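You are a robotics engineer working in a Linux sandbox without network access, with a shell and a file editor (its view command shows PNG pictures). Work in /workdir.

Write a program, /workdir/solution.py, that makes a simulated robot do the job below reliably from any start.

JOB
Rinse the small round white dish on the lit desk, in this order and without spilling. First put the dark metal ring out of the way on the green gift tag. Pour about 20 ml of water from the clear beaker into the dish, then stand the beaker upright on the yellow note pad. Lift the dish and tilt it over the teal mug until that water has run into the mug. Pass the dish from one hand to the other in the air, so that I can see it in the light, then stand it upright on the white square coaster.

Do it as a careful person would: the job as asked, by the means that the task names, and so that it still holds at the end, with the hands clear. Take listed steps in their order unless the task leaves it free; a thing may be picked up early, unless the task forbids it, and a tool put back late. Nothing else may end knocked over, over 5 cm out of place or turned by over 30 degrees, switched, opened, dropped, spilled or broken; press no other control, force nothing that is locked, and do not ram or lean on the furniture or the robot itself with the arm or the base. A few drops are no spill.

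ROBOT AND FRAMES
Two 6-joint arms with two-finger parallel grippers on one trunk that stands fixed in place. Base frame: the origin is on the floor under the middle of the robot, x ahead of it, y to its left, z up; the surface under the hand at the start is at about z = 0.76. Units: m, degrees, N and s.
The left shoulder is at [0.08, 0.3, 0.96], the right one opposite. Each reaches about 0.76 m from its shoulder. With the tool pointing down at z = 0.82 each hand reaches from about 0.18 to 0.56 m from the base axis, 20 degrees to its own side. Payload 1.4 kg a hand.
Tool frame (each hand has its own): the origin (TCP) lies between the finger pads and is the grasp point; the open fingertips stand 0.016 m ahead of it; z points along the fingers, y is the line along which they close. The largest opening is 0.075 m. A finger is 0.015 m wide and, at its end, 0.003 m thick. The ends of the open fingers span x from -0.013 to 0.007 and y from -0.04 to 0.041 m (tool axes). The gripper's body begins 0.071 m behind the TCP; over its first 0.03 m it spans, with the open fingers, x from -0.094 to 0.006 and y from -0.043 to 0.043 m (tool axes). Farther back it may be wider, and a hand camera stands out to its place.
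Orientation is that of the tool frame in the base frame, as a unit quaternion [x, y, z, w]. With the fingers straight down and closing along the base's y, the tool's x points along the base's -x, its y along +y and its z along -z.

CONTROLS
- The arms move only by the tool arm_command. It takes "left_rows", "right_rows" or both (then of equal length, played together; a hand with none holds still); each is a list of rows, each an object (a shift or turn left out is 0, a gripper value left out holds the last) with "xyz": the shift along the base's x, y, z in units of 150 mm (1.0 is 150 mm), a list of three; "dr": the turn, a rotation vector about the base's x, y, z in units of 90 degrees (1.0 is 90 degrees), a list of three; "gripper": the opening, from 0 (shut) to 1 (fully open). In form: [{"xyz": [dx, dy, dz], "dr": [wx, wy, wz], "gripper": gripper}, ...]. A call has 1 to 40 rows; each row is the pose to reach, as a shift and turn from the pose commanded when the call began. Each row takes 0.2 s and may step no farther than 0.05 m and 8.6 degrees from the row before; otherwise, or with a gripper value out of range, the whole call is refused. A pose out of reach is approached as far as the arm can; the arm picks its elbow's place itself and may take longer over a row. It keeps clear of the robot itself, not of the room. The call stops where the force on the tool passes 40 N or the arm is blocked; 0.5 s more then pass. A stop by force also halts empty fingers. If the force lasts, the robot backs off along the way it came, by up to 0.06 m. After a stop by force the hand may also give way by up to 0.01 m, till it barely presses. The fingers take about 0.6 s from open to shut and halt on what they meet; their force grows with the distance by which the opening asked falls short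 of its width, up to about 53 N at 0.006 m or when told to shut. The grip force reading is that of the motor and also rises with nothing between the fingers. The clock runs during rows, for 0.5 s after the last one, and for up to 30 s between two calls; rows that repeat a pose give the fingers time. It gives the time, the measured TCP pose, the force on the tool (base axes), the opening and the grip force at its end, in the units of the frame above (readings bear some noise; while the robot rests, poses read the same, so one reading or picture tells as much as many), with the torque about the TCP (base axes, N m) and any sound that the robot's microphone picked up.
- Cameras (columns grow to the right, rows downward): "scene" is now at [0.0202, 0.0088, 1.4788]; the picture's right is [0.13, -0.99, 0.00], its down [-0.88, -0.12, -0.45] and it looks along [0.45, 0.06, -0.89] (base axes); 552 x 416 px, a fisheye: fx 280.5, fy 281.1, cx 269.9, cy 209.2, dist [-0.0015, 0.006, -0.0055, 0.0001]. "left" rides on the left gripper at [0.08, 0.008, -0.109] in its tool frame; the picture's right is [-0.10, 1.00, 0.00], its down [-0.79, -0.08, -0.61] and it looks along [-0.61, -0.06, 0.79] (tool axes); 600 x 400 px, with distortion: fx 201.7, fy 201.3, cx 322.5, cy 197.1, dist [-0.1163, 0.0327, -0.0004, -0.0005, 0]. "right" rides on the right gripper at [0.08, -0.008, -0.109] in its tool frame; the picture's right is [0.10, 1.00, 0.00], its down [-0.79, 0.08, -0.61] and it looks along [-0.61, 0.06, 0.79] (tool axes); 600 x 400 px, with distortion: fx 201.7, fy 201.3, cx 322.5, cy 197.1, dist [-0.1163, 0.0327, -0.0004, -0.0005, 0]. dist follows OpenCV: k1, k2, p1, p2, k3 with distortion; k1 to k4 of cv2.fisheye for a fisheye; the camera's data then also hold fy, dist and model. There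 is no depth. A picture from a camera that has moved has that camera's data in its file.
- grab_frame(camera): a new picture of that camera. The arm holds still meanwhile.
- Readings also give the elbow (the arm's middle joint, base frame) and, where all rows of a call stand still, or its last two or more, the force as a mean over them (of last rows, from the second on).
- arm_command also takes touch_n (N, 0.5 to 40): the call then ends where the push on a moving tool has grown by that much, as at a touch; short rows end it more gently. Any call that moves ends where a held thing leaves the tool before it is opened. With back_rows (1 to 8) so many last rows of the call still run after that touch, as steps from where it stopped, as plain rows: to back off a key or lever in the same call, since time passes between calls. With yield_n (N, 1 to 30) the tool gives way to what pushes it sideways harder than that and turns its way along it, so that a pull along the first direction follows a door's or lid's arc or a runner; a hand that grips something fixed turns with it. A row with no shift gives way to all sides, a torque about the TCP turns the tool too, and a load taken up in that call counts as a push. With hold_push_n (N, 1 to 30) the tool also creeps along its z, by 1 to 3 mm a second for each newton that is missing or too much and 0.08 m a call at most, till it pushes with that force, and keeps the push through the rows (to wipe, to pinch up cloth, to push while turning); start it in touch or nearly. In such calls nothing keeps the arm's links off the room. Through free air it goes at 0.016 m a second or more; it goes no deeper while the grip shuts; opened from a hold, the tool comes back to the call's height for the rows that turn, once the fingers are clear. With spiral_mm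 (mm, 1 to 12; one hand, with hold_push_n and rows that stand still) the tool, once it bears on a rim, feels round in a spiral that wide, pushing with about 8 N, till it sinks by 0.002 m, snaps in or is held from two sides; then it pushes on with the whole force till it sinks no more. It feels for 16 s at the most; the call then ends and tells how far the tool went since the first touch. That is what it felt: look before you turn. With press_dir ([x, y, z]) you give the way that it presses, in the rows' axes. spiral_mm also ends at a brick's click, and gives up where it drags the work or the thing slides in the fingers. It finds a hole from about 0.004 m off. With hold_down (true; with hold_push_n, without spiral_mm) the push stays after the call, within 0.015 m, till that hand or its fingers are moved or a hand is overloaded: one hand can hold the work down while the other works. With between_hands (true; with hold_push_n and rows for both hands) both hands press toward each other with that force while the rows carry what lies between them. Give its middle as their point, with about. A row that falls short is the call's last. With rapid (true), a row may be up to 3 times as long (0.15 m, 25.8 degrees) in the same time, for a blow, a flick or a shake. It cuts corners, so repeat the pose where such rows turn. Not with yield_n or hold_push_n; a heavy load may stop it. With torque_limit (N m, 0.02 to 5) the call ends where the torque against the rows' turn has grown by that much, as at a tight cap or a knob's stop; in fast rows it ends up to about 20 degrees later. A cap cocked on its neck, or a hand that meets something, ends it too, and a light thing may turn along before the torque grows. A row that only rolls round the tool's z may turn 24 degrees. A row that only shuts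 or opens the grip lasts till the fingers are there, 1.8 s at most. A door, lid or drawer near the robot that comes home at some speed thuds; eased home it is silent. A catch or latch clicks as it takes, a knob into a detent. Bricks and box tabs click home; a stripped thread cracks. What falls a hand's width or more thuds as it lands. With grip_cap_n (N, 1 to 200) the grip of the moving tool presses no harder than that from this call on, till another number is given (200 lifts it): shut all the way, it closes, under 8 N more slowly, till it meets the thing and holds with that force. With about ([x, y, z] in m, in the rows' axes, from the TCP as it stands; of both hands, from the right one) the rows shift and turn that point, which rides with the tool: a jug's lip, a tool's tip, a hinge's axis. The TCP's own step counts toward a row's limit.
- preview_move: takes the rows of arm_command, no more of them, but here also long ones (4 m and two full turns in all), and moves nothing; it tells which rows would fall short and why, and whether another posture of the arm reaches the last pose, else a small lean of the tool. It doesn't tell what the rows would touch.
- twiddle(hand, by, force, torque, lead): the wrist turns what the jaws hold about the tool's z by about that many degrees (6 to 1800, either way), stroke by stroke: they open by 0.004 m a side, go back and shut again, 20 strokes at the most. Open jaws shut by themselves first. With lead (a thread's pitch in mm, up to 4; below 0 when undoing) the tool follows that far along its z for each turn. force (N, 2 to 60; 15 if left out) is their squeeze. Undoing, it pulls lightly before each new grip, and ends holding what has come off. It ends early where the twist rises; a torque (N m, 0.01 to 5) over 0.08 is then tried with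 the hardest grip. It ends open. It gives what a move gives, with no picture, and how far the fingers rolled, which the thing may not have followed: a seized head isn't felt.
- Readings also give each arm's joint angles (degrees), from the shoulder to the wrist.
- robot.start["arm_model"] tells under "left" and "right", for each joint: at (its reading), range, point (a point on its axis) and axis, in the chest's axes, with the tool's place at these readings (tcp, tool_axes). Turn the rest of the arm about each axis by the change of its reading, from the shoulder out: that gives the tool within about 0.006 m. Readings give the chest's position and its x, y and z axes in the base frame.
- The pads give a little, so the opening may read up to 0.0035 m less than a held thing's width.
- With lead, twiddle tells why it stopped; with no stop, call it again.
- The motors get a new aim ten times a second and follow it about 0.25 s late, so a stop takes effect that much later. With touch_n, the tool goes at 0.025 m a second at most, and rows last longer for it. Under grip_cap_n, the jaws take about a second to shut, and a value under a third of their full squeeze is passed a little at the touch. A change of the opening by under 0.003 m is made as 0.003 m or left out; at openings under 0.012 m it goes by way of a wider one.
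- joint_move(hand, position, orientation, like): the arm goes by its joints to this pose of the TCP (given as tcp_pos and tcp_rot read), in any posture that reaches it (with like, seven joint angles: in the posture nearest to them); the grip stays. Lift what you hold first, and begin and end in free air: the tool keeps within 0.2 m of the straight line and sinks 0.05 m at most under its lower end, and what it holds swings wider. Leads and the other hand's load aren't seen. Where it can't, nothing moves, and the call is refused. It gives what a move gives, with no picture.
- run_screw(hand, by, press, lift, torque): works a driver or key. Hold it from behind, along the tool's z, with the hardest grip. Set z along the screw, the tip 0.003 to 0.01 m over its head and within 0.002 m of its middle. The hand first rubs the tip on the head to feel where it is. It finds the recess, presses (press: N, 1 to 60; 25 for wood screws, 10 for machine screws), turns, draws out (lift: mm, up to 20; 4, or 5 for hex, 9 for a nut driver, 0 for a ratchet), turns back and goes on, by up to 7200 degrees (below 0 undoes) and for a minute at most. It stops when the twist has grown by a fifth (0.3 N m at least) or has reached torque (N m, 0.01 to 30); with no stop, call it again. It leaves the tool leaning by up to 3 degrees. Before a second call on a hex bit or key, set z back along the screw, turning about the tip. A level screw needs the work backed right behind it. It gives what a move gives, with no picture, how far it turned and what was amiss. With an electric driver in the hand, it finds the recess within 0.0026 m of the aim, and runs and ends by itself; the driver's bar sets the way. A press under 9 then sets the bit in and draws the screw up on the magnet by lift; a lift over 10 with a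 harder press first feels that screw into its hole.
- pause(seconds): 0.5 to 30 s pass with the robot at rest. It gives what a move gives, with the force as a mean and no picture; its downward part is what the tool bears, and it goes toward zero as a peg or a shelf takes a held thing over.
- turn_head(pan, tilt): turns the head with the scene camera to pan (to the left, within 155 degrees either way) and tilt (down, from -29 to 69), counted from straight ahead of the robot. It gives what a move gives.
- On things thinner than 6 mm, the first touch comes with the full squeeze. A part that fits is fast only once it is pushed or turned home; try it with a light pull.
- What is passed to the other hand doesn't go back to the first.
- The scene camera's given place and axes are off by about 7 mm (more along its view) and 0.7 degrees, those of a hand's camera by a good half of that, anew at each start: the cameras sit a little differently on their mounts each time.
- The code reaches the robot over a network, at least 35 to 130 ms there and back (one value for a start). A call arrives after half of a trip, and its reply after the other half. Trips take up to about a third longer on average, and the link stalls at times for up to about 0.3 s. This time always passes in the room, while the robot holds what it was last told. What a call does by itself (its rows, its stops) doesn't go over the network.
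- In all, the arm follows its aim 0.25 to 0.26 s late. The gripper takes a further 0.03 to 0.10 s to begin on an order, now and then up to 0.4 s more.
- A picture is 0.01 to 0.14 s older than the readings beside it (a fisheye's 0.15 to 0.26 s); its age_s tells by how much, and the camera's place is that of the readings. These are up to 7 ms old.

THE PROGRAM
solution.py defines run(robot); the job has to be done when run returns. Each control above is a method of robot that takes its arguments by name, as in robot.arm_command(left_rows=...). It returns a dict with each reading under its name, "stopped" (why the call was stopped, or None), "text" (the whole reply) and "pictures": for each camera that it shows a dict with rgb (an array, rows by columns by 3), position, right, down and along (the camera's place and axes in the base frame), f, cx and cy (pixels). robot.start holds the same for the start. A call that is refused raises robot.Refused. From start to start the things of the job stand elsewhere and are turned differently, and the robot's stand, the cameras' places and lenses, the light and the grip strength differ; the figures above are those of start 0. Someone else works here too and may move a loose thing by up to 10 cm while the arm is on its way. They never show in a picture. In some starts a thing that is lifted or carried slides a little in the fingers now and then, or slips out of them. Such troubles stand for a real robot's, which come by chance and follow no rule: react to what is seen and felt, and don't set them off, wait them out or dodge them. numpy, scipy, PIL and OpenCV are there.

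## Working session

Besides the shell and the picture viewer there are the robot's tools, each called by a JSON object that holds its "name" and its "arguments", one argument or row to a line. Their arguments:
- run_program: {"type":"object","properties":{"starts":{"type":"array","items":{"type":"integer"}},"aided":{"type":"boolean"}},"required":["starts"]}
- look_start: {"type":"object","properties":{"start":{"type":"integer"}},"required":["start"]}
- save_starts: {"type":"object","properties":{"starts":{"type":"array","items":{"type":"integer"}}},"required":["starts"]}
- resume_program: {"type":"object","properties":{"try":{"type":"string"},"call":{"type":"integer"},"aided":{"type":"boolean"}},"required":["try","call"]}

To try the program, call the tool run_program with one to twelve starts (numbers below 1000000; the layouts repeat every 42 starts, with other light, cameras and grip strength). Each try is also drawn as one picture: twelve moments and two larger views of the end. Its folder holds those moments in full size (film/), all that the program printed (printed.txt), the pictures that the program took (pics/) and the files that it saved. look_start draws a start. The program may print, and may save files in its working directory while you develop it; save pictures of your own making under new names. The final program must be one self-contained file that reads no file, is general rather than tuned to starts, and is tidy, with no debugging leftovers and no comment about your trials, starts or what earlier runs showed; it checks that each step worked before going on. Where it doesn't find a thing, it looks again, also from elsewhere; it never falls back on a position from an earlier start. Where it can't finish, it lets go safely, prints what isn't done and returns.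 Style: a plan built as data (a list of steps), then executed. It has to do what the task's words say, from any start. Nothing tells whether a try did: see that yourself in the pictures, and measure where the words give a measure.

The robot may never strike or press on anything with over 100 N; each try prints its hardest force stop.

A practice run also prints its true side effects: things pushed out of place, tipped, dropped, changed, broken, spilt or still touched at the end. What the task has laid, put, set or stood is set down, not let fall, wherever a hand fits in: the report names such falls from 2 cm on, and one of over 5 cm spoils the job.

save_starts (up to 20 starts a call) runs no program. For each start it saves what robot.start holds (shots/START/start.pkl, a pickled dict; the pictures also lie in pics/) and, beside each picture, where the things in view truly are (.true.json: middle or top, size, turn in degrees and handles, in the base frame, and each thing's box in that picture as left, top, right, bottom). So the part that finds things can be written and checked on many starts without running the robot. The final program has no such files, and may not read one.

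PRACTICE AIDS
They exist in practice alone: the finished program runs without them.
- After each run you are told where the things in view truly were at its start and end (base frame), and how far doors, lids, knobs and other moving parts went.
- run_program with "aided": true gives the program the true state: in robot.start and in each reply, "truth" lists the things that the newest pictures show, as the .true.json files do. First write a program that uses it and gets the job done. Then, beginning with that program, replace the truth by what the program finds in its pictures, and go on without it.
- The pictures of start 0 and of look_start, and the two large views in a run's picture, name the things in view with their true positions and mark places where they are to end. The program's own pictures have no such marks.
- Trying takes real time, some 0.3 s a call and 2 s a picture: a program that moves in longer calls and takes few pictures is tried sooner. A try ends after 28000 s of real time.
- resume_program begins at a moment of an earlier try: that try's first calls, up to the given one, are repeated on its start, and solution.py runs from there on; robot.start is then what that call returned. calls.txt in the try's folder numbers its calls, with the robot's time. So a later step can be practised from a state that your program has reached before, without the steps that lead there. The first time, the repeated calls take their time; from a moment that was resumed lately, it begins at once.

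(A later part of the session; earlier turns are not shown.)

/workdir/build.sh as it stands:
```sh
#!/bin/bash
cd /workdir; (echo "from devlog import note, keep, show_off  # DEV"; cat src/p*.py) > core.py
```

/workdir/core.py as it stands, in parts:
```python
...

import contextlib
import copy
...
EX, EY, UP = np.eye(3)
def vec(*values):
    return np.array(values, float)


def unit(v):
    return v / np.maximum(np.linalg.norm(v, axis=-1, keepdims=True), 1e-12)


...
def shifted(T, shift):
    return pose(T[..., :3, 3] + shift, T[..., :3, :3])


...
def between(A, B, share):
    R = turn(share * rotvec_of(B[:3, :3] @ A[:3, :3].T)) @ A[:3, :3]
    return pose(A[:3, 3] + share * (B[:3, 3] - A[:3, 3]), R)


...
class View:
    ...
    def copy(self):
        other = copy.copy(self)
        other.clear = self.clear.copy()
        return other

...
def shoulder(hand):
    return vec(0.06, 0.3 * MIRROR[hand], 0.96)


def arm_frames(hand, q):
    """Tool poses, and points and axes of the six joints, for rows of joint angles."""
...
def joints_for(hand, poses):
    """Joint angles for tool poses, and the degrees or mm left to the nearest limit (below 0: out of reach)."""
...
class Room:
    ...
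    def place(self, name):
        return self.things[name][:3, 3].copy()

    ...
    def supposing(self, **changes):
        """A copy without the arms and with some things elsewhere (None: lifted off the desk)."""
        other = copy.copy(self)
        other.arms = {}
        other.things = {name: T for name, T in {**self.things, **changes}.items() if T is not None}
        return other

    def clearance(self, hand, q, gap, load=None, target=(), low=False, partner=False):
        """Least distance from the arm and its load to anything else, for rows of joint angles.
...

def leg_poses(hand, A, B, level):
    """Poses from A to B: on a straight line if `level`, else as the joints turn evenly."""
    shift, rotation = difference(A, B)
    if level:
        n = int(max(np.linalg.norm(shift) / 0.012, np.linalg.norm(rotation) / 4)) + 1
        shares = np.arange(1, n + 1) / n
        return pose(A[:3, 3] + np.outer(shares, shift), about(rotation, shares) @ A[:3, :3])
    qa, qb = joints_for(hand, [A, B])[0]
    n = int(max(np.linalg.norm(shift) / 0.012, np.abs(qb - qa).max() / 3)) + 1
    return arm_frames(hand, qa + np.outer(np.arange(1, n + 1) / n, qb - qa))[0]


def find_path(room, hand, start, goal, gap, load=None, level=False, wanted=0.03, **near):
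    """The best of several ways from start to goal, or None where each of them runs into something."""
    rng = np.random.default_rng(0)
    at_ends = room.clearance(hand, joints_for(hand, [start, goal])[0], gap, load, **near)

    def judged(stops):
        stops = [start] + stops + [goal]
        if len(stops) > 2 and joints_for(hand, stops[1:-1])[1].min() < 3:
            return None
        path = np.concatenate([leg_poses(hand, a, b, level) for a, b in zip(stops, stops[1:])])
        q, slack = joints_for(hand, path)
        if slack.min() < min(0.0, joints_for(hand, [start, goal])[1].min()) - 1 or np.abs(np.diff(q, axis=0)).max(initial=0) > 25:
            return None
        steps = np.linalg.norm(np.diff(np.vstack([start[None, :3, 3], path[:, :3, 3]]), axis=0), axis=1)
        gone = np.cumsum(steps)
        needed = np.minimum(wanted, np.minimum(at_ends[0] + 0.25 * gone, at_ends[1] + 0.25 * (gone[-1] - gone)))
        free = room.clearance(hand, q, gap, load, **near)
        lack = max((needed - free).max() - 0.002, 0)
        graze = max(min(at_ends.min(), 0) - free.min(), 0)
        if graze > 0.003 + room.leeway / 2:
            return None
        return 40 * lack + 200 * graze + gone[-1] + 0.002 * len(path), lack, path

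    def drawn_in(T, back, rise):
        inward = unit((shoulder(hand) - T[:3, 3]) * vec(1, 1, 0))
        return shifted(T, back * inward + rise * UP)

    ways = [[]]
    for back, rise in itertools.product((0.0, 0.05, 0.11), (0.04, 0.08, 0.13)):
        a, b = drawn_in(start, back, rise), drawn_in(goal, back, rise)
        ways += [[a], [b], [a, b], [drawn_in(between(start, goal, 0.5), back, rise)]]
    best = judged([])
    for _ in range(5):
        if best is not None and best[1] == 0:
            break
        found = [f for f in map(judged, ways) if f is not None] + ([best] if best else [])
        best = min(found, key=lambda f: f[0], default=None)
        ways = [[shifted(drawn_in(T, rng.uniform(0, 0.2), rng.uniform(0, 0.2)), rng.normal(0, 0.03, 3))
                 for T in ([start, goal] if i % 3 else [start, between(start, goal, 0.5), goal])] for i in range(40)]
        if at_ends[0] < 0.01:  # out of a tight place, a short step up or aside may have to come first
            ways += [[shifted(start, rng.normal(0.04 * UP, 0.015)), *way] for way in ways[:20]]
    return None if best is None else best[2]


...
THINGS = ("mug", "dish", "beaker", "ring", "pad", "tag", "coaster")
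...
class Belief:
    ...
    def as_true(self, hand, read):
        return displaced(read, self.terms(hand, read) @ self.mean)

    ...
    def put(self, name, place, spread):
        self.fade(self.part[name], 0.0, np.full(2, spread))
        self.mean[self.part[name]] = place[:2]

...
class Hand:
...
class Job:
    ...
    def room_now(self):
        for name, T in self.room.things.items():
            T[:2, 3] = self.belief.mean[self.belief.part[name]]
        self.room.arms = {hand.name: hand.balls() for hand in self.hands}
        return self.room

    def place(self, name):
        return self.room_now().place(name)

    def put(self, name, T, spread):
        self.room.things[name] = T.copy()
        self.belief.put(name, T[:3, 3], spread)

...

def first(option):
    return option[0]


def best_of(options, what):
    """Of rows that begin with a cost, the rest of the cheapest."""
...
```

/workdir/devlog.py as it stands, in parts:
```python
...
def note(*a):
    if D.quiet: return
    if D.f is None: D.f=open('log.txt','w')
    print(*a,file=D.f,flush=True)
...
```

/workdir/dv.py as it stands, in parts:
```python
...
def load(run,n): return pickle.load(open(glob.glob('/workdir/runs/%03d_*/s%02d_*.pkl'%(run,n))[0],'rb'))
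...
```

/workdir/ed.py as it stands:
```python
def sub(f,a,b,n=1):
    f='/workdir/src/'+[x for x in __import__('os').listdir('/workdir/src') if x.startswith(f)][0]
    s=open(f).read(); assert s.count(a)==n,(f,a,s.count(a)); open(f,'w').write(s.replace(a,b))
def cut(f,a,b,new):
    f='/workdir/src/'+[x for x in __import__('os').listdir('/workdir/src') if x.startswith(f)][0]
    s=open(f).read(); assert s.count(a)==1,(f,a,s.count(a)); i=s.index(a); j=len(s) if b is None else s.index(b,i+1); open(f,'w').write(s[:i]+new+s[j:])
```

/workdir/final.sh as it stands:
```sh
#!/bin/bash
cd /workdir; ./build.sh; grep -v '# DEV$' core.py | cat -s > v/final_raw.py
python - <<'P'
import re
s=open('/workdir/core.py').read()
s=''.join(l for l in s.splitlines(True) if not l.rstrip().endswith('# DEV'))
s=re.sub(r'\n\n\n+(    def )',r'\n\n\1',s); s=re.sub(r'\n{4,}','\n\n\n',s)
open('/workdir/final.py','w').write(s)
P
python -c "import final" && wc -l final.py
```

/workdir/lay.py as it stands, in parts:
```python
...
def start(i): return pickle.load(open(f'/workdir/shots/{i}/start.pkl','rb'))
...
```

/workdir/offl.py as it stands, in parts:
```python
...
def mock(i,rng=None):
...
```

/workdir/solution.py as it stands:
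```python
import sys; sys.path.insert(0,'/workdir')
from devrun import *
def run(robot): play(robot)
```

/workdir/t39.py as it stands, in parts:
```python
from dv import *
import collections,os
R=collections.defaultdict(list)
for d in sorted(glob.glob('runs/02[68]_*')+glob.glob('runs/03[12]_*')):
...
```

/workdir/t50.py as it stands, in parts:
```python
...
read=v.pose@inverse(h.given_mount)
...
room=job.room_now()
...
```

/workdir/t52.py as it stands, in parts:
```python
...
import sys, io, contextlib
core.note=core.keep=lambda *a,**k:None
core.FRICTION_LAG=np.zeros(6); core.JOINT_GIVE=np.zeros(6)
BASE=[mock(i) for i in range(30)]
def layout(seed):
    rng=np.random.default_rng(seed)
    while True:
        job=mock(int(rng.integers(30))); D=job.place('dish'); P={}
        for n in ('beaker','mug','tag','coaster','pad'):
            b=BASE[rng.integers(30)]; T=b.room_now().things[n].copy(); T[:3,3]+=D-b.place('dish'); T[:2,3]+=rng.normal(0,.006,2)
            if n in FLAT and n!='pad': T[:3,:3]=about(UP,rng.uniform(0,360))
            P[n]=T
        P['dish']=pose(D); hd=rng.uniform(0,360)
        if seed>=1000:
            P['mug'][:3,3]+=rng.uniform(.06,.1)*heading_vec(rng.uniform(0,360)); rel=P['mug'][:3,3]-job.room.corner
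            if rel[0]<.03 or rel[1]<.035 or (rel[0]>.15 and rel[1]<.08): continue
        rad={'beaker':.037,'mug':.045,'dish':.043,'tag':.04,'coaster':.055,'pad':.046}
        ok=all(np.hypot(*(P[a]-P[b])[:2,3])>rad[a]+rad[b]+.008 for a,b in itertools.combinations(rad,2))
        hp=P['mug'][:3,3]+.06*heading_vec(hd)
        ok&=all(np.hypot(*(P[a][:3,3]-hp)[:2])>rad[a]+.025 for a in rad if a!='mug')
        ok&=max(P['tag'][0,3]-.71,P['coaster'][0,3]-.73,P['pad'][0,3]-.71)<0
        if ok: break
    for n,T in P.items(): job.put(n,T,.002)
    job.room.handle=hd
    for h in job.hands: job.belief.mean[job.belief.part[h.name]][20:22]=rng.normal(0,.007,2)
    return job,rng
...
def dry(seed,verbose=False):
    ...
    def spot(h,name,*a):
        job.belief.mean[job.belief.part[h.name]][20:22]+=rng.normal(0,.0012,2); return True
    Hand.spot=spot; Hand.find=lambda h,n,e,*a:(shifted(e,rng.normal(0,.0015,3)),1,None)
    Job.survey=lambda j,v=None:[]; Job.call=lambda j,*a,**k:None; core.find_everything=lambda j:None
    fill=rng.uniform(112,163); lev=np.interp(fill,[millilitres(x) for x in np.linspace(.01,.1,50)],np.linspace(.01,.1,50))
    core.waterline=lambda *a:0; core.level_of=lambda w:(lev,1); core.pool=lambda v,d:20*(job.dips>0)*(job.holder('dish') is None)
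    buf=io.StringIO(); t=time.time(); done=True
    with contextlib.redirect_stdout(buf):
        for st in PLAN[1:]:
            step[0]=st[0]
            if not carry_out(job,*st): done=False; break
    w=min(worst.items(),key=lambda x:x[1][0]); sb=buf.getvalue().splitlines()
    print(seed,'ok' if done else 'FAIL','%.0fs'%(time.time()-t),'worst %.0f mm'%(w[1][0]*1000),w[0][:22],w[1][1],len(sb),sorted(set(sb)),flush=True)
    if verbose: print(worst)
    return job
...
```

```bash
cd /workdir && pkill -f t52.py; cat o0.txt o1.txt | awk '$2!="ok" || $5<2 || $0 !~ / 0 \[\]$/' | cut -c1-330; wc -l o0.txt o1.txt; cat lay.py | head -20; cp core.py core_049.py; cat > e71.py <<'EOF'
from ed import *
cut('p4','def find_path(',None,'''def find_path(room, hand, start, goal, gap, load=None, level=False, wanted=0.03, **near):
    """The best of many ways from start to goal, or None where each of them runs into something."""
    rng = np.random.default_rng(int(1000 * np.abs(room.whim).sum()))
    q_at_ends, slack_at_ends = joints_for(hand, [start, goal])
    at_ends = room.clearance(hand, q_at_ends, gap, load, **near)

    def judged(path):
        q, slack = joints_for(hand, path)
        if slack.min() < min(0.0, slack_at_ends.min()) - 1 or np.abs(np.diff(q, axis=0)).max(initial=0) > 25:
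            return NO_WAY
        gone = np.cumsum(np.linalg.norm(np.diff(np.vstack([start[None, :3, 3], path[:, :3, 3]]), axis=0), axis=1))
        needed = np.minimum(wanted, np.minimum(at_ends[0] + 0.25 * gone, at_ends[1] + 0.25 * (gone[-1] - gone)))
        free = room.clearance(hand, q, gap, load, **near)
        lack, graze = np.maximum(needed - free - 0.002, 0), np.maximum(min(at_ends.min(), 0) - free, 0)
        faults = 40 * lack + 200 * graze
        return Way(faults.max() + gone[-1] + 0.002 * len(path), lack.max(), graze.max(), faults.argmax(), path)

    def through(stops):
        if stops and joints_for(hand, stops)[1].min() < 3:
            return NO_WAY
        return judged(np.concatenate([leg_poses(hand, a, b, level) for a, b in zip([start, *stops], [*stops, goal])]))

    def bent(way):
        """The way with a random bulge round its tightest point."""
        last, half = len(way.path) - 1, rng.integers(3, 15)
        begin, end = max(way.tightest - half, -1), min(way.tightest + half, last)
        bulge = np.interp(np.arange(last + 1), (begin, way.tightest, end), (0, 1, 0))
        size = min(0.005 * min(way.tightest - begin, end - way.tightest), 0.015)
        return judged(shifted(way.path, np.outer(bulge, rng.normal(0, size, 3))))

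    def drawn_in(T, back, rise):
        inward = unit((shoulder(hand) - T[:3, 3]) * vec(1, 1, 0))
        return shifted(T, back * inward + rise * UP)

    detours = []
    for back, rise in itertools.product((0.0, 0.05, 0.11), (0.04, 0.08, 0.13)):
        a, b = drawn_in(start, back, rise), drawn_in(goal, back, rise)
        detours += [[a], [b], [a, b], [drawn_in(between(start, goal, 0.5), back, rise)]]
    best = through([])
    for _ in range(5):
        if best.lack > 0:
            best = min([best, *map(through, detours)], key=first)
            detours = [[shifted(drawn_in(T, rng.uniform(0, 0.2), rng.uniform(0, 0.2)), rng.normal(0, 0.03, 3))
                        for T in ([start, goal] if i % 3 else [start, between(start, goal, 0.5), goal])] for i in range(40)]
    for _ in range(14):
        if 0.003 < best.lack < np.inf:
            best = min([best] + [bent(best) for _ in range(12)], key=first)
    note("path", hand, at_ends * 1000, "lack %.1f graze %.1f" % (best.lack * 1000, best.graze * 1000)) if best.lack > 0.003 else None  # DEV
    return best.path if best.graze < 0.003 + room.leeway / 2 else None
''')
sub('p4','''def leg_poses(''','''Way = collections.namedtuple("Way", "cost lack graze tightest path")  # room lacking of what is wanted, and of what is needed
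NO_WAY = Way(np.inf, np.inf, np.inf, 0, None)


def first(option):
    return option[0]


def leg_poses(''')
sub('p8','''def first(option):
    return option[0]


''','')
sub('p1','import contextlib','import collections\nimport contextlib')
EOF
python e71.py && ./build.sh && python t50.py | head -14
```

```text
1000 ok 16s worst 2 mm put the ring on the gi follow<line<holding<set_down 2 ["Setback in 'put the ring on the gift tag': there is no room to take the ring to the tag."]
1014 ok 46s worst -4 mm stand the dish on the  follow<let_go<set_down<carry_out 0 []
1058 ok 20s worst 1 mm stand the dish on the  follow<let_go<set_down<carry_out 0 []
  40 o0.txt
  30 o1.txt
  70 total
import pickle, json, numpy as np
def truth(i):
    T={}
    for c in ['scene','left','right']:
        for t in json.load(open(f'/workdir/shots/{i}/pics/000_{c}.true.json'))['things']: T[t['name']]=t
    return T
def start(i): return pickle.load(open(f'/workdir/shots/{i}/start.pkl','rb'))
if __name__=='__main__':
  names=['printer','napkin ring','pin dish','water beaker','mug','note pad','gift tag','blank coaster']
  print(names)
  for i in range(30):
    T=truth(i)
    print('%2d'%i,' | '.join('%.3f %+.3f %+4d'%(T[n]['centre'][0],T[n]['centre'][1],T[n]['yaw']) if n in T else '---' for n in names))
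  print({n:set(tuple(truth(i)[n]['size']) for i in range(30) if n in truth(i)) for n in names})
[0.6688 0.0505 0.8622] [0.6683 0.0494 0.8658] (array([[ 26.2567,  62.8347,  48.822 ,  18.6933, 110.6051,  18.3086],
       [ 25.7343,  59.8888,  54.9301,  13.247 , 108.6621,  20.8241]]), array([18.822 , 24.9301]))
0 0 51 [ 25.7  59.9  54.9  13.2 108.7  20.8] [24.9 31. ] [-0.0021  0.0412] 0.008
0.003 0 51 [ 25.6  60.8  53.2  14.  108.6  20.7] [23.2 31. ] [0.0002 0.0412] 0.0096
0.006 0 52 [ 25.5  61.7  51.5  14.9 108.5  20.7] [21.5 31. ] [0.0026 0.0412] 0.0037
0 0.003 51 [ 25.7  59.7  54.6  13.8 108.7  20.8] [24.6 31. ] [-0.0021  0.0412] -0.0034
0.003 0.003 51 [ 25.6  60.6  52.9  14.6 108.6  20.7] [22.9 31. ] [0.0002 0.0412] 0.0112
0.006 0.003 52 [ 25.5  61.5  51.1  15.4 108.5  20.7] [21.1 31. ] [0.0026 0.0412] 0.0042
0 0.006 66 [ 25.7  59.5  54.2  14.3 108.7  20.8] [24.2 31. ] [-0.0021  0.0412] -0.001
0.003 0.006 51 [ 25.6  60.4  52.5  15.1 108.6  20.7] [22.5 31. ] [0.0002 0.0412] -0.0004
0.006 0.006 46 [ 25.5  61.4  50.7  15.9 108.5  20.7] [20.7 31. ] [0.0026 0.0412] 0.0006
0 0.01 46 [ 25.7  59.3  53.8  15.  108.7  20.8] [23.8 31. ] [-0.0017  0.0412] -0.0006
0.003 0.01 46 [ 25.6  60.2  52.   15.8 108.6  20.7] [22. 31.] [0.0006 0.0412] 0.001
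0.006 0.01 46 [ 25.5  61.2  50.2  16.7 108.5  20.7] [20.2 31. ] [0.0029 0.0412] 0.0029
```

```bash
cd /workdir && cat > e72.py <<'EOF'
from ed import *
sub('p4','''    def judged(path):
''','''    def steps_of(path):
        return np.linalg.norm(np.diff(np.vstack([start[None, :3, 3], path[:, :3, 3]]), axis=0), axis=1)

    def judged(path):
''')
sub('p4','''        gone = np.cumsum(np.linalg.norm(np.diff(np.vstack([start[None, :3, 3], path[:, :3, 3]]), axis=0), axis=1))
''','''        gone = np.cumsum(steps_of(path))
''')
sub('p4','''        return judged(shifted(way.path, np.outer(bulge, rng.normal(0, size, 3))))
''','''        path = shifted(way.path, np.outer(bulge, rng.normal(0, size, 3)))
        return judged(path) if (steps_of(path) < np.maximum(steps_of(way.path) + 0.0005, 0.017)).all() else NO_WAY
''')
sub('p4','for _ in range(14):','for _ in range(12):')
sub('p4','for _ in range(12)], key','for _ in range(20)], key')
EOF
python e72.py && ./build.sh && time python t50.py | head -14 | tail -12
python - <<'EOF'
s=open('/workdir/t52.py').read()
s=s.replace("range(30)]","range(36)]").replace("rng.integers(30)","rng.integers(36)")
s=s.replace("    rng=np.random.default_rng(seed)\n    while True:","""    rng=np.random.default_rng(seed)
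    if seed>=10000:
        job=mock(seed//10000-1)
        for n in THINGS: job.put(n,shifted(job.room.things[n],np.r_[rng.normal(0,.0025,2),0]*(n not in('ring','dish'))),.002)
    while seed<10000:""")
s=s.replace("""    for n,T in P.items(): job.put(n,T,.002)
    job.room.handle=hd
""","""    if seed<10000:
        for n,T in P.items(): job.put(n,T,.002)
        job.room.handle=hd
""")
s=s.replace("len(sb),sorted(set(sb))","len(sb),sorted(set(sb))").replace("core.note=core.keep=lambda *a,**k:None","core.note=core.keep=lambda *a,**k:None\nimport os\nif os.environ.get('OLD'):\n    import core_049; core.find_path=core_049.find_path")
open('/workdir/t52.py','w').write(s)
EOF
export OMP_NUM_THREADS=1 OPENBLAS_NUM_THREADS=1; (OLD=1 timeout 540 python t52.py 340000 340050 > o0.txt 2>&1 & timeout 540 python t52.py 340000 340050 > o1.txt 2>&1; wait); echo OLD; cut -c1-250 o0.txt; echo NEW; cut -c1-250 o1.txt
```

```text
0 0 51 [ 25.7  59.9  54.9  13.2 108.7  20.8] [24.9 31. ] [-0.0021  0.0412] -0.0009
0.003 0 51 [ 25.6  60.8  53.2  14.  108.6  20.7] [23.2 31. ] [0.0002 0.0412] 0.0012
0.006 0 52 [ 25.5  61.7  51.5  14.9 108.5  20.7] [21.5 31. ] [0.0026 0.0412] 0.0037
0 0.003 51 [ 25.7  59.7  54.6  13.8 108.7  20.8] [24.6 31. ] [-0.0021  0.0412] -0.0034
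0.003 0.003 51 [ 25.6  60.6  52.9  14.6 108.6  20.7] [22.9 31. ] [0.0002 0.0412] 0.0023
0.006 0.003 52 [ 25.5  61.5  51.1  15.4 108.5  20.7] [21.1 31. ] [0.0026 0.0412] 0.0052
0 0.006 66 [ 25.7  59.5  54.2  14.3 108.7  20.8] [24.2 31. ] [-0.0021  0.0412] -0.001
0.003 0.006 51 [ 25.6  60.4  52.5  15.1 108.6  20.7] [22.5 31. ] [0.0002 0.0412] -0.0004
0.006 0.006 46 [ 25.5  61.4  50.7  15.9 108.5  20.7] [20.7 31. ] [0.0026 0.0412] 0.0006
0 0.01 46 [ 25.7  59.3  53.8  15.  108.7  20.8] [23.8 31. ] [-0.0017  0.0412] -0.0006
0.003 0.01 46 [ 25.6  60.2  52.   15.8 108.6  20.7] [22. 31.] [0.0006 0.0412] 0.001
0.006 0.01 46 [ 25.5  61.2  50.2  16.7 108.5  20.7] [20.2 31. ] [0.0029 0.0412] 0.0029
OLD
340000 ok 13s worst 7 mm put the ring on the gi follow<go<set_down<carry_out 0 []
340002 ok 11s worst 10 mm stand the beaker on th let_go<set_down<carry_out<dry 0 []
340004 ok 14s worst 10 mm pass the dish to the o follow<go<park<pass_dish 0 []
340006 ok 18s worst -2 mm put the ring on the gi follow<go<set_down<carry_out 0 []
340008 ok 13s worst 8 mm put the ring on the gi follow<go<set_down<carry_out 0 []
340010 ok 12s worst 10 mm put the ring on the gi follow<go<set_down<carry_out 0 []
340012 ok 14s worst 1 mm put the ring on the gi follow<line<lower<set_down 0 []
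340014 ok 12s worst 8 mm put the ring on the gi follow<line<lower<set_down 0 []
340016 ok 13s worst 12 mm stand the beaker on th let_go<set_down<carry_out<dry 0 []
340018 ok 13s worst 9 mm put the ring on the gi follow<line<lower<set_down 0 []
340020 ok 14s worst 10 mm put the ring on the gi follow<line<lower<set_down 0 []
340022 ok 13s worst 8 mm put the ring on the gi follow<line<lower<set_down 0 []
340024 ok 11s worst 13 mm put the ring on the gi follow<let_go<set_down<carry_out 0 []
340026 ok 15s worst 7 mm put the ring on the gi follow<let_go<set_down<carry_out 0 []
340028 ok 12s worst 11 mm put the ring on the gi follow<go<set_down<carry_out 0 []
340030 ok 17s worst 14 mm stand the beaker on th let_go<set_down<carry_out<dry 0 []
340032 ok 13s worst 9 mm put the ring on the gi follow<line<lower<set_down 0 []
340034 ok 14s worst 4 mm put the ring on the gi follow<go<set_down<carry_out 0 []
340036 ok 17s worst 4 mm put the ring on the gi follow<line<lower<set_down 0 []
340038 ok 11s worst 7 mm put the ring on the gi follow<line<lower<set_down 0 []
340040 ok 13s worst 1 mm put the ring on the gi follow<go<set_down<carry_out 0 []
340042 ok 16s worst 4 mm put the ring on the gi follow<line<lower<set_down 0 []
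340044 ok 11s worst 7 mm put the ring on the gi follow<go<set_down<carry_out 0 []
340046 ok 13s worst 9 mm put the ring on the gi follow<line<lower<set_down 0 []
340048 ok 16s worst 6 mm put the ring on the gi follow<line<lower<set_down 0 []
NEW
340000 ok 12s worst 7 mm put the ring on the gi follow<let_go<set_down<carry_out 0 []
340002 ok 12s worst 10 mm stand the beaker on th let_go<set_down<carry_out<dry 0 []
340004 ok 14s worst 10 mm pass the dish to the o follow<go<park<pass_dish 0 []
340006 ok 18s worst -1 mm put the ring on the gi follow<line<lower<set_down 0 []
340008 ok 13s worst 11 mm put the ring on the gi follow<line<lower<set_down 0 []
340010 ok 13s worst 11 mm stand the beaker on th let_go<set_down<carry_out<dry 0 []
340012 ok 14s worst 1 mm put the ring on the gi follow<line<lower<set_down 0 []
340014 ok 12s worst 8 mm put the ring on the gi follow<line<lower<set_down 0 []
340016 ok 13s worst 12 mm stand the beaker on th let_go<set_down<carry_out<dry 0 []
340018 ok 12s worst 9 mm put the ring on the gi follow<line<lower<set_down 0 []
340020 ok 14s worst 10 mm put the ring on the gi follow<line<lower<set_down 0 []
340022 ok 13s worst 8 mm put the ring on the gi follow<line<lower<set_down 0 []
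340024 ok 11s worst 13 mm put the ring on the gi follow<let_go<set_down<carry_out 0 []
340026 ok 15s worst 7 mm put the ring on the gi follow<let_go<set_down<carry_out 0 []
340028 ok 12s worst 12 mm put the ring on the gi follow<let_go<set_down<carry_out 0 []
340030 ok 16s worst 14 mm stand the beaker on th let_go<set_down<carry_out<dry 0 []
340032 ok 14s worst 9 mm put the ring on the gi follow<line<lower<set_down 0 []
340034 ok 14s worst 6 mm put the ring on the gi follow<let_go<set_down<carry_out 0 []
340036 ok 17s worst 4 mm put the ring on the gi follow<line<lower<set_down 0 []
340038 ok 11s worst 7 mm put the ring on the gi follow<line<lower<set_down 0 []
340040 ok 13s worst 5 mm put the ring on the gi follow<let_go<set_down<carry_out 0 []
340042 ok 16s worst 4 mm put the ring on the gi follow<line<lower<set_down 0 []
340044 ok 12s worst 7 mm put the ring on the gi follow<let_go<set_down<carry_out 0 []
340046 ok 13s worst 9 mm put the ring on the gi follow<line<lower<set_down 0 []
340048 ok 16s worst 6 mm put the ring on the gi follow<line<lower<set_down 0 []
real	0m7.888s
user	0m8.052s
sys	0m0.044s
```

```bash
cd /workdir && python - <<'EOF'
s=open('/workdir/t52.py').read()
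s=s.replace("""    if seed>=10000:
        job=mock""","""    if seed>=10**7:
        job=pickle.load(open(STATES[seed//2%len(STATES)],'rb')); job.room_now()
        for n in THINGS: job.put(n,shifted(job.room.things[n],np.r_[rng.normal(0,.0015,2),0]*(n not in('ring','dish'))),.002)
        for h in job.hands: h.bias[:]=0; h.lead[:]=0
        return job,rng
    if seed>=10000:
        job=mock""")
s=s.replace("BASE=[","STATES=sorted(glob.glob('runs/04[89]_start*/state_2.pkl')); STATES=[f for f in STATES if int(f.split('start')[1].split('/')[0])%42==33]\nBASE=[")
s=s.replace("for st in PLAN[1:]:","for st in PLAN[1:] if seed<10**7 else PLAN[3:4]:")
open('/workdir/t52.py','w').write(s)
EOF
export OMP_NUM_THREADS=1 OPENBLAS_NUM_THREADS=1; (OLD=1 timeout 540 python t52.py 10000000 10000080 > o0.txt 2>&1 & timeout 540 python t52.py 10000000 10000080 > o1.txt 2>&1; wait); paste <(awk '{print $1,$2,$3,$5,$12,$13}' o0.txt) <(awk '{print $2,$3,$5,$12,$13}' o1.txt) | column -t; grep -h Setback o1.txt | cut -c1-250
```

```text
bash: column: command not found
```

```bash
cd /workdir; paste <(awk '{print $1,$2,$3,$5,$13,$14}' o0.txt) <(awk '{print $2,$3,$5,$13,$14}' o1.txt) | cut -c1-150; grep -h Setback o0.txt | cut -c1-250
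```

```text
10000000 ok 5s 4 follow<go<set_down<carry_out 0	ok 5s 6 follow<line<lower<set_down 0
10000002 ok 6s 1 follow<line<lower<set_down 0	ok 5s 1 follow<line<lower<set_down 0
10000004 ok 6s 13 follow<let_go<set_down<carry_out 0	ok 6s 13 follow<let_go<set_down<carry_out 0
10000006 ok 5s 4 follow<line<lower<set_down 0	ok 5s 4 follow<line<lower<set_down 0
10000008 ok 5s 4 follow<let_go<set_down<carry_out 0	ok 6s 4 follow<let_go<set_down<carry_out 0
10000010 ok 5s 0 follow<let_go<set_down<carry_out 0	ok 5s 0 follow<let_go<set_down<carry_out 0
10000012 ok 5s 0 follow<let_go<set_down<carry_out 0	ok 5s 0 follow<let_go<set_down<carry_out 0
10000014 ok 5s 2 follow<let_go<set_down<carry_out 0	ok 6s 2 follow<let_go<set_down<carry_out 0
10000016 ok 6s 6 follow<line<lower<set_down 0	ok 6s 6 follow<line<lower<set_down 0
10000018 ok 5s 6 follow<line<lower<set_down 0	ok 6s 6 follow<line<lower<set_down 0
10000020 ok 6s -4 follow<line<lower<set_down 0	ok 6s -4 follow<line<lower<set_down 0
10000022 ok 5s 6 follow<line<lower<set_down 0	ok 6s 6 follow<line<lower<set_down 0
10000024 ok 5s 4 follow<line<lower<set_down 0	ok 5s 4 follow<line<lower<set_down 0
10000026 ok 6s 1 follow<let_go<set_down<carry_out 0	ok 7s 1 follow<let_go<set_down<carry_out 0
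10000028 ok 6s 3 follow<let_go<set_down<carry_out 0	ok 5s 3 follow<let_go<set_down<carry_out 0
10000030 ok 5s 11 follow<line<settle<set_down 0	ok 5s 11 follow<line<settle<set_down 0
10000032 ok 6s -3 follow<let_go<set_down<carry_out 0	ok 6s -3 follow<let_go<set_down<carry_out 0
10000034 ok 6s 3 follow<let_go<set_down<carry_out 0	ok 6s 3 follow<let_go<set_down<carry_out 0
10000036 ok 6s 1 follow<line<lower<set_down 0	ok 6s 1 follow<line<lower<set_down 0
10000038 ok 8s 4 follow<go<set_down<carry_out 0	ok 9s 4 follow<go<set_down<carry_out 0
10000040 ok 6s 4 follow<go<set_down<carry_out 0	ok 6s 4 follow<line<lower<set_down 0
10000042 ok 7s -1 follow<line<lower<set_down 0	ok 7s -1 follow<line<lower<set_down 0
10000044 ok 6s 3 follow<line<lower<set_down 0	ok 6s 3 follow<line<lower<set_down 0
10000046 ok 6s 2 follow<line<lower<set_down 0	ok 6s 2 follow<line<lower<set_down 0
10000048 ok 7s 2 follow<line<lower<set_down 0	ok 7s 2 follow<line<lower<set_down 0
10000050 ok 6s 0 follow<line<lower<set_down 0	ok 6s 0 follow<line<lower<set_down 0
10000052 ok 5s 6 follow<line<lower<set_down 0	ok 6s 6 follow<line<lower<set_down 0
10000054 ok 6s 3 follow<line<lower<set_down 0	ok 6s 3 follow<line<lower<set_down 0
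10000056 ok 6s 1 follow<line<lower<set_down 0	ok 6s 1 follow<line<lower<set_down 0
10000058 ok 6s 6 follow<line<lower<set_down 0	ok 6s 6 follow<line<lower<set_down 0
10000060 ok 5s 3 follow<go<set_down<carry_out 0	ok 6s 5 follow<line<lower<set_down 0
10000062 ok 6s 4 follow<let_go<set_down<carry_out 0	ok 7s 4 follow<let_go<set_down<carry_out 0
10000064 ok 6s 3 follow<line<lower<set_down 0	ok 6s 3 follow<line<lower<set_down 0
10000066 ok 6s 2 follow<line<lower<set_down 0	ok 6s 2 follow<line<lower<set_down 0
10000068 ok 6s 8 follow<line<lower<set_down 0	ok 6s 8 follow<line<lower<set_down 0
10000070 ok 6s 5 follow<line<lower<set_down 0	ok 6s 5 follow<line<lower<set_down 0
10000072 ok 7s -4 follow<let_go<set_down<carry_out 0	ok 7s -4 follow<let_go<set_down<carry_out 0
10000074 ok 5s 7 follow<let_go<set_down<carry_out 0	ok 5s 7 follow<let_go<set_down<carry_out 0
10000076 ok 6s 4 follow<let_go<set_down<carry_out 0	ok 6s 4 follow<let_go<set_down<carry_out 0
10000078 ok 6s 4 follow<let_go<set_down<carry_out 0	ok 6s 4 follow<let_go<set_down<carry_out 0
```

```bash
cd /workdir; cat > t55.py <<'EOF'
from offl import *
import core_049 as old
f=sorted(glob.glob('runs/049_start117/k*_left_held.pkl'))[0]; d=pickle.load(open(f,'rb'))['hand']; print(f,d.keys())
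job=pickle.load(open('runs/049_start117/state_2.pkl','rb')); h=job.left; room=job.room_now()
room.things={k:v.copy() for k,v in d['things'].items()}; load=d['load']; st=d['pose']
print({k:v[:3,3].round(4).tolist() for k,v in room.things.items()})
goal0=job.belief.as_true('left',arm_frames('left',vec(25.6971,77.3034,36.1631,19.9651,108.3038,11.4268))[0])[0]
goal0=shifted(goal0,room.place('tag')+vec(-.0158,.0051,.001)-(goal0@load[1])[:3,3]); rng=np.random.default_rng(0)
core.note=lambda *a:None
for k in range(12):
    goal=shifted(goal0,.04*UP+rng.normal(0,.001,3)*(k>0)); out=[]
    for fp in(old.find_path,core.find_path):
        t=time.time(); p=fp(room,'left',st,goal,.033,load,True); t=time.time()-t
        out.append('none' if p is None else '%.1f mm %.1fs'%(room.clearance('left',joints_for('left',p)[0],.033,load).min()*1000,t))
    print('goal free %.1f slack %.1f'%(room.clearance('left',joints_for('left',goal)[0],.033,load)[0]*1000,joints_for('left',goal)[1][0]),out)
EOF
python t55.py
```

```text
runs/049_start117/k015_left_held.pkl dict_keys(['name', 'pose', 'mount', 'gap', 'load', 'things'])
{'mug': [0.4336, -0.1254, 0.76], 'dish': [0.4708, -0.02, 0.76], 'beaker': [0.4779, 0.0897, 0.76], 'pad': [0.5709, 0.1172, 0.76], 'tag': [0.7067, 0.0409, 0.76], 'coaster': [0.6521, -0.1396, 0.76]}
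goal free 5.2 slack 9.1 ['none', '5.2 mm 1.9s']
goal free 5.5 slack 8.8 ['none', '5.5 mm 2.0s']
goal free 6.0 slack 8.5 ['none', '5.3 mm 2.0s']
goal free 4.3 slack 10.0 ['none', '4.3 mm 1.9s']
goal free 3.1 slack 11.2 ['none', '3.1 mm 1.7s']
goal free 4.7 slack 9.6 ['none', '4.5 mm 1.6s']
goal free 5.1 slack 9.3 ['none', '4.8 mm 1.7s']
goal free 6.7 slack 7.6 ['-2.2 mm 1.2s', '6.7 mm 2.1s']
goal free 6.0 slack 8.5 ['none', '5.5 mm 1.9s']
goal free 4.5 slack 9.7 ['none', '4.5 mm 1.8s']
goal free 4.3 slack 10.0 ['none', '4.3 mm 1.8s']
goal free 5.6 slack 8.7 ['none', '5.6 mm 2.0s']
```

```bash
cd /workdir; export OMP_NUM_THREADS=1 OPENBLAS_NUM_THREADS=1; (timeout 1700 python t52.py 400 600 > o0.txt 2>&1 & timeout 1700 python t52.py 1100 1300 > o1.txt 2>&1; wait); wc -l o0.txt o1.txt; cat o0.txt o1.txt | awk '$2!="ok" || $5<1 || $0 !~ / 0 \[\]$/' | cut -c1-330
```

```text
Still running in the background as job /tmp/bash_jobs.1000/60433efcfc78 (pid 13987).
```

```bash
cat /tmp/bash_jobs.1000/60433efcfc78/stdout
```

```text
  100 o0.txt
  100 o1.txt
  200 total
492 ok 22s worst -4 mm stand the dish on the  follow<let_go<set_down<carry_out 0 []
1160 ok 20s worst -1 mm stand the dish on the  follow<let_go<set_down<carry_out 0 []
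1170 ok 34s worst -2 mm put the ring on the gi follow<line<lower<set_down 0 []
1176 ok 27s worst -4 mm stand the dish on the  follow<let_go<set_down<carry_out 0 []
1186 ok 51s worst -3 mm stand the dish on the  follow<let_go<set_down<carry_out 0 []
1230 ok 38s worst -3 mm stand the dish on the  follow<let_go<set_down<carry_out 0 []
1258 ok 18s worst -0 mm stand the dish on the  follow<let_go<set_down<carry_out 0 []
1294 ok 48s worst -3 mm stand the dish on the  follow<line<lower<set_down 0 []
```

```bash
cd /workdir; cat > t56.py <<'EOF'
from t52 import *
orig=Hand.follow
def follow(h,path,pace,**o):
    if sys._getframe(1).f_code.co_name=='let_go' and 'dish' in h.job.placed:
        room=h.job.room_now().supposing(dish=None); P=np.array([h.pose,*path]); D=np.concatenate([P[:1]]+[leg_poses(h.name,a,b,True) for a,b in zip(P,P[1:])]); q=joints_for(h.name,D)[0]
        print(h.name,len(path),(room.clearance(h.name,q,o['gap'],low=True)*1000).round(),'without mug',(room.supposing(mug=None).clearance(h.name,q,o['gap'],low=True)*1000).round())
    return orig(h,path,pace,**o)
Hand.follow=follow
for s in map(int,sys.argv[1:]): dry(s)
EOF
export OMP_NUM_THREADS=1; (python t56.py 492 1176 > o0.txt & python t56.py 1186 1230 > o1.txt; wait); cat o0.txt o1.txt
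```

```text
492 ok 20s worst -4 mm stand the dish on the  follow<follow<let_go<set_down 1 ['right 2 [13.  7.  0. -6. -0. 10. 15. 21. 29.] without mug [14. 21. 27. 34. 35. 37. 38. 40. 40.]']
1176 ok 25s worst -4 mm stand the dish on the  follow<follow<let_go<set_down 1 ['left 2 [13.  7.  1. -4. -3.  5. 15. 22. 29.] without mug [13.  7.  1. -4. -3.  5. 15. 22. 29.]']
1186 ok 48s worst -3 mm stand the dish on the  follow<follow<let_go<set_down 1 ['right 2 [ 3. -0. -4. -7. -4. -1.  2.  5.  8. 11.] without mug [ 3. -0. -4. -7. -4. -1.  2.  5.  8. 11.]']
1230 ok 32s worst -3 mm stand the dish on the  follow<follow<let_go<set_down 1 ['left 2 [ 3.  3. -1. -4. -4. -0.  6. 12. 14.] without mug [ 6.  4. -1. -4. -4. -0.  6. 13. 22.]']
```

```bash
cd /workdir && ./final.sh; cp final.py solution.py; cp final.py fallback_050.py; wc -l solution.py; python -m pyflakes solution.py 2>&1 | head; grep -n "DEV\|note(\|keep(\|open(" solution.py; diff runs/047_start33/solution.py solution.py; awk 'length>135' solution.py | wc -l
```

```text
2081 final.py
2081 solution.py
python3.13: No module named pyflakes
6a7
> import collections
652a654,661
> Way = collections.namedtuple("Way", "cost lack graze tightest path")  # room lacking of what is wanted, and of what is needed
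> NO_WAY = Way(np.inf, np.inf, np.inf, 0, None)
> 
> 
> def first(option):
>     return option[0]
> 
> 
666,674c675,683
<     """The best of several ways from start to goal, or None where each of them runs into something."""
<     rng = np.random.default_rng(0)
<     at_ends = room.clearance(hand, joints_for(hand, [start, goal])[0], gap, load, **near)
< 
<     def judged(stops):
<         stops = [start] + stops + [goal]
<         if len(stops) > 2 and joints_for(hand, stops[1:-1])[1].min() < 3:
<             return None
<         path = np.concatenate([leg_poses(hand, a, b, level) for a, b in zip(stops, stops[1:])])
---
>     """The best of many ways from start to goal, or None where each of them runs into something."""
>     rng = np.random.default_rng(int(1000 * np.abs(room.whim).sum()))
>     q_at_ends, slack_at_ends = joints_for(hand, [start, goal])
>     at_ends = room.clearance(hand, q_at_ends, gap, load, **near)
> 
>     def steps_of(path):
>         return np.linalg.norm(np.diff(np.vstack([start[None, :3, 3], path[:, :3, 3]]), axis=0), axis=1)
> 
>     def judged(path):
676,679c685,687
<         if slack.min() < min(0.0, joints_for(hand, [start, goal])[1].min()) - 1 or np.abs(np.diff(q, axis=0)).max(initial=0) > 25:
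<             return None
<         steps = np.linalg.norm(np.diff(np.vstack([start[None, :3, 3], path[:, :3, 3]]), axis=0), axis=1)
<         gone = np.cumsum(steps)
---
>         if slack.min() < min(0.0, slack_at_ends.min()) - 1 or np.abs(np.diff(q, axis=0)).max(initial=0) > 25:
>             return NO_WAY
>         gone = np.cumsum(steps_of(path))
682,683c690,706
<         lack = max((needed - free).max() - 0.002, 0)
<         return 40 * lack + gone[-1] + 0.002 * len(path), lack, path, free.min()
---
>         lack, graze = np.maximum(needed - free - 0.002, 0), np.maximum(min(at_ends.min(), 0) - free, 0)
>         faults = 40 * lack + 200 * graze
>         return Way(faults.max() + gone[-1] + 0.002 * len(path), lack.max(), graze.max(), faults.argmax(), path)
> 
>     def through(stops):
>         if stops and joints_for(hand, stops)[1].min() < 3:
>             return NO_WAY
>         return judged(np.concatenate([leg_poses(hand, a, b, level) for a, b in zip([start, *stops], [*stops, goal])]))
> 
>     def bent(way):
>         """The way with a random bulge round its tightest point."""
>         last, half = len(way.path) - 1, rng.integers(3, 15)
>         begin, end = max(way.tightest - half, -1), min(way.tightest + half, last)
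>         bulge = np.interp(np.arange(last + 1), (begin, way.tightest, end), (0, 1, 0))
>         size = min(0.005 * min(way.tightest - begin, end - way.tightest), 0.015)
>         path = shifted(way.path, np.outer(bulge, rng.normal(0, size, 3)))
>         return judged(path) if (steps_of(path) < np.maximum(steps_of(way.path) + 0.0005, 0.017)).all() else NO_WAY
689c712
<     ways = [[]]
---
>     detours = []
692,693c715,716
<         ways += [[a], [b], [a, b], [drawn_in(between(start, goal, 0.5), back, rise)]]
<     best = judged([])
---
>         detours += [[a], [b], [a, b], [drawn_in(between(start, goal, 0.5), back, rise)]]
>     best = through([])
695,701c718,725
<         if best is not None and best[1] == 0:
<             break
<         found = [f for f in map(judged, ways) if f is not None] + ([best] if best else [])
<         best = min(found, key=lambda f: f[0], default=None)
<         ways = [[shifted(drawn_in(T, rng.uniform(0, 0.2), rng.uniform(0, 0.2)), rng.normal(0, 0.03, 3))
<                  for T in ([start, goal] if i % 3 else [start, between(start, goal, 0.5), goal])] for i in range(40)]
<     return best[2] if best is not None and best[3] > min(at_ends.min(), 0) - 0.003 else None
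---
>         if best.lack > 0:
>             best = min([best, *map(through, detours)], key=first)
>             detours = [[shifted(drawn_in(T, rng.uniform(0, 0.2), rng.uniform(0, 0.2)), rng.normal(0, 0.03, 3))
>                         for T in ([start, goal] if i % 3 else [start, between(start, goal, 0.5), goal])] for i in range(40)]
>     for _ in range(12):
>         if 0.003 < best.lack < np.inf:
>             best = min([best] + [bent(best) for _ in range(20)], key=first)
>     return best.path if best.graze < 0.003 + room.leeway / 2 else None
1533,1536d1556
< def first(option):
<     return option[0]
< 
< 
1561c1581
<             pour = best_pour(hand, lifted, grip)[0]
---
>             pour = 0.0 if job.emptied else best_pour(hand, lifted, grip)[0]
1691c1711
<     """Opens the fingers and draws them back the way they came in."""
---
>     """Opens the fingers and draws them back the way they came in, veering from whatever stands close behind."""
1696,1697c1716,1719
<     way_out = approach_of(name, hand.pose)[1::-1]
<     hand.follow(way_out if hand.joints(way_out[1])[1][0] > 1 else way_out[:1], CAREFUL, gap=max(OPENING_ON_WAY, hand.gap))
---
>     far, close, _ = approach_of(name, hand.pose)
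>     gap, veers = max(OPENING_ON_WAY, hand.gap), grid(span(0.016, 0.016), span(0.016, 0.016), (0, 0.02))
>     costs = strain(hand, hand.job.room_now(), shifted(far, veers), gap) + 60 * np.linalg.norm(veers, axis=1)
>     hand.follow([close, shifted(far, veers[costs.argmin()])] if np.isfinite(costs).any() else [close], CAREFUL, gap=gap)
6
```

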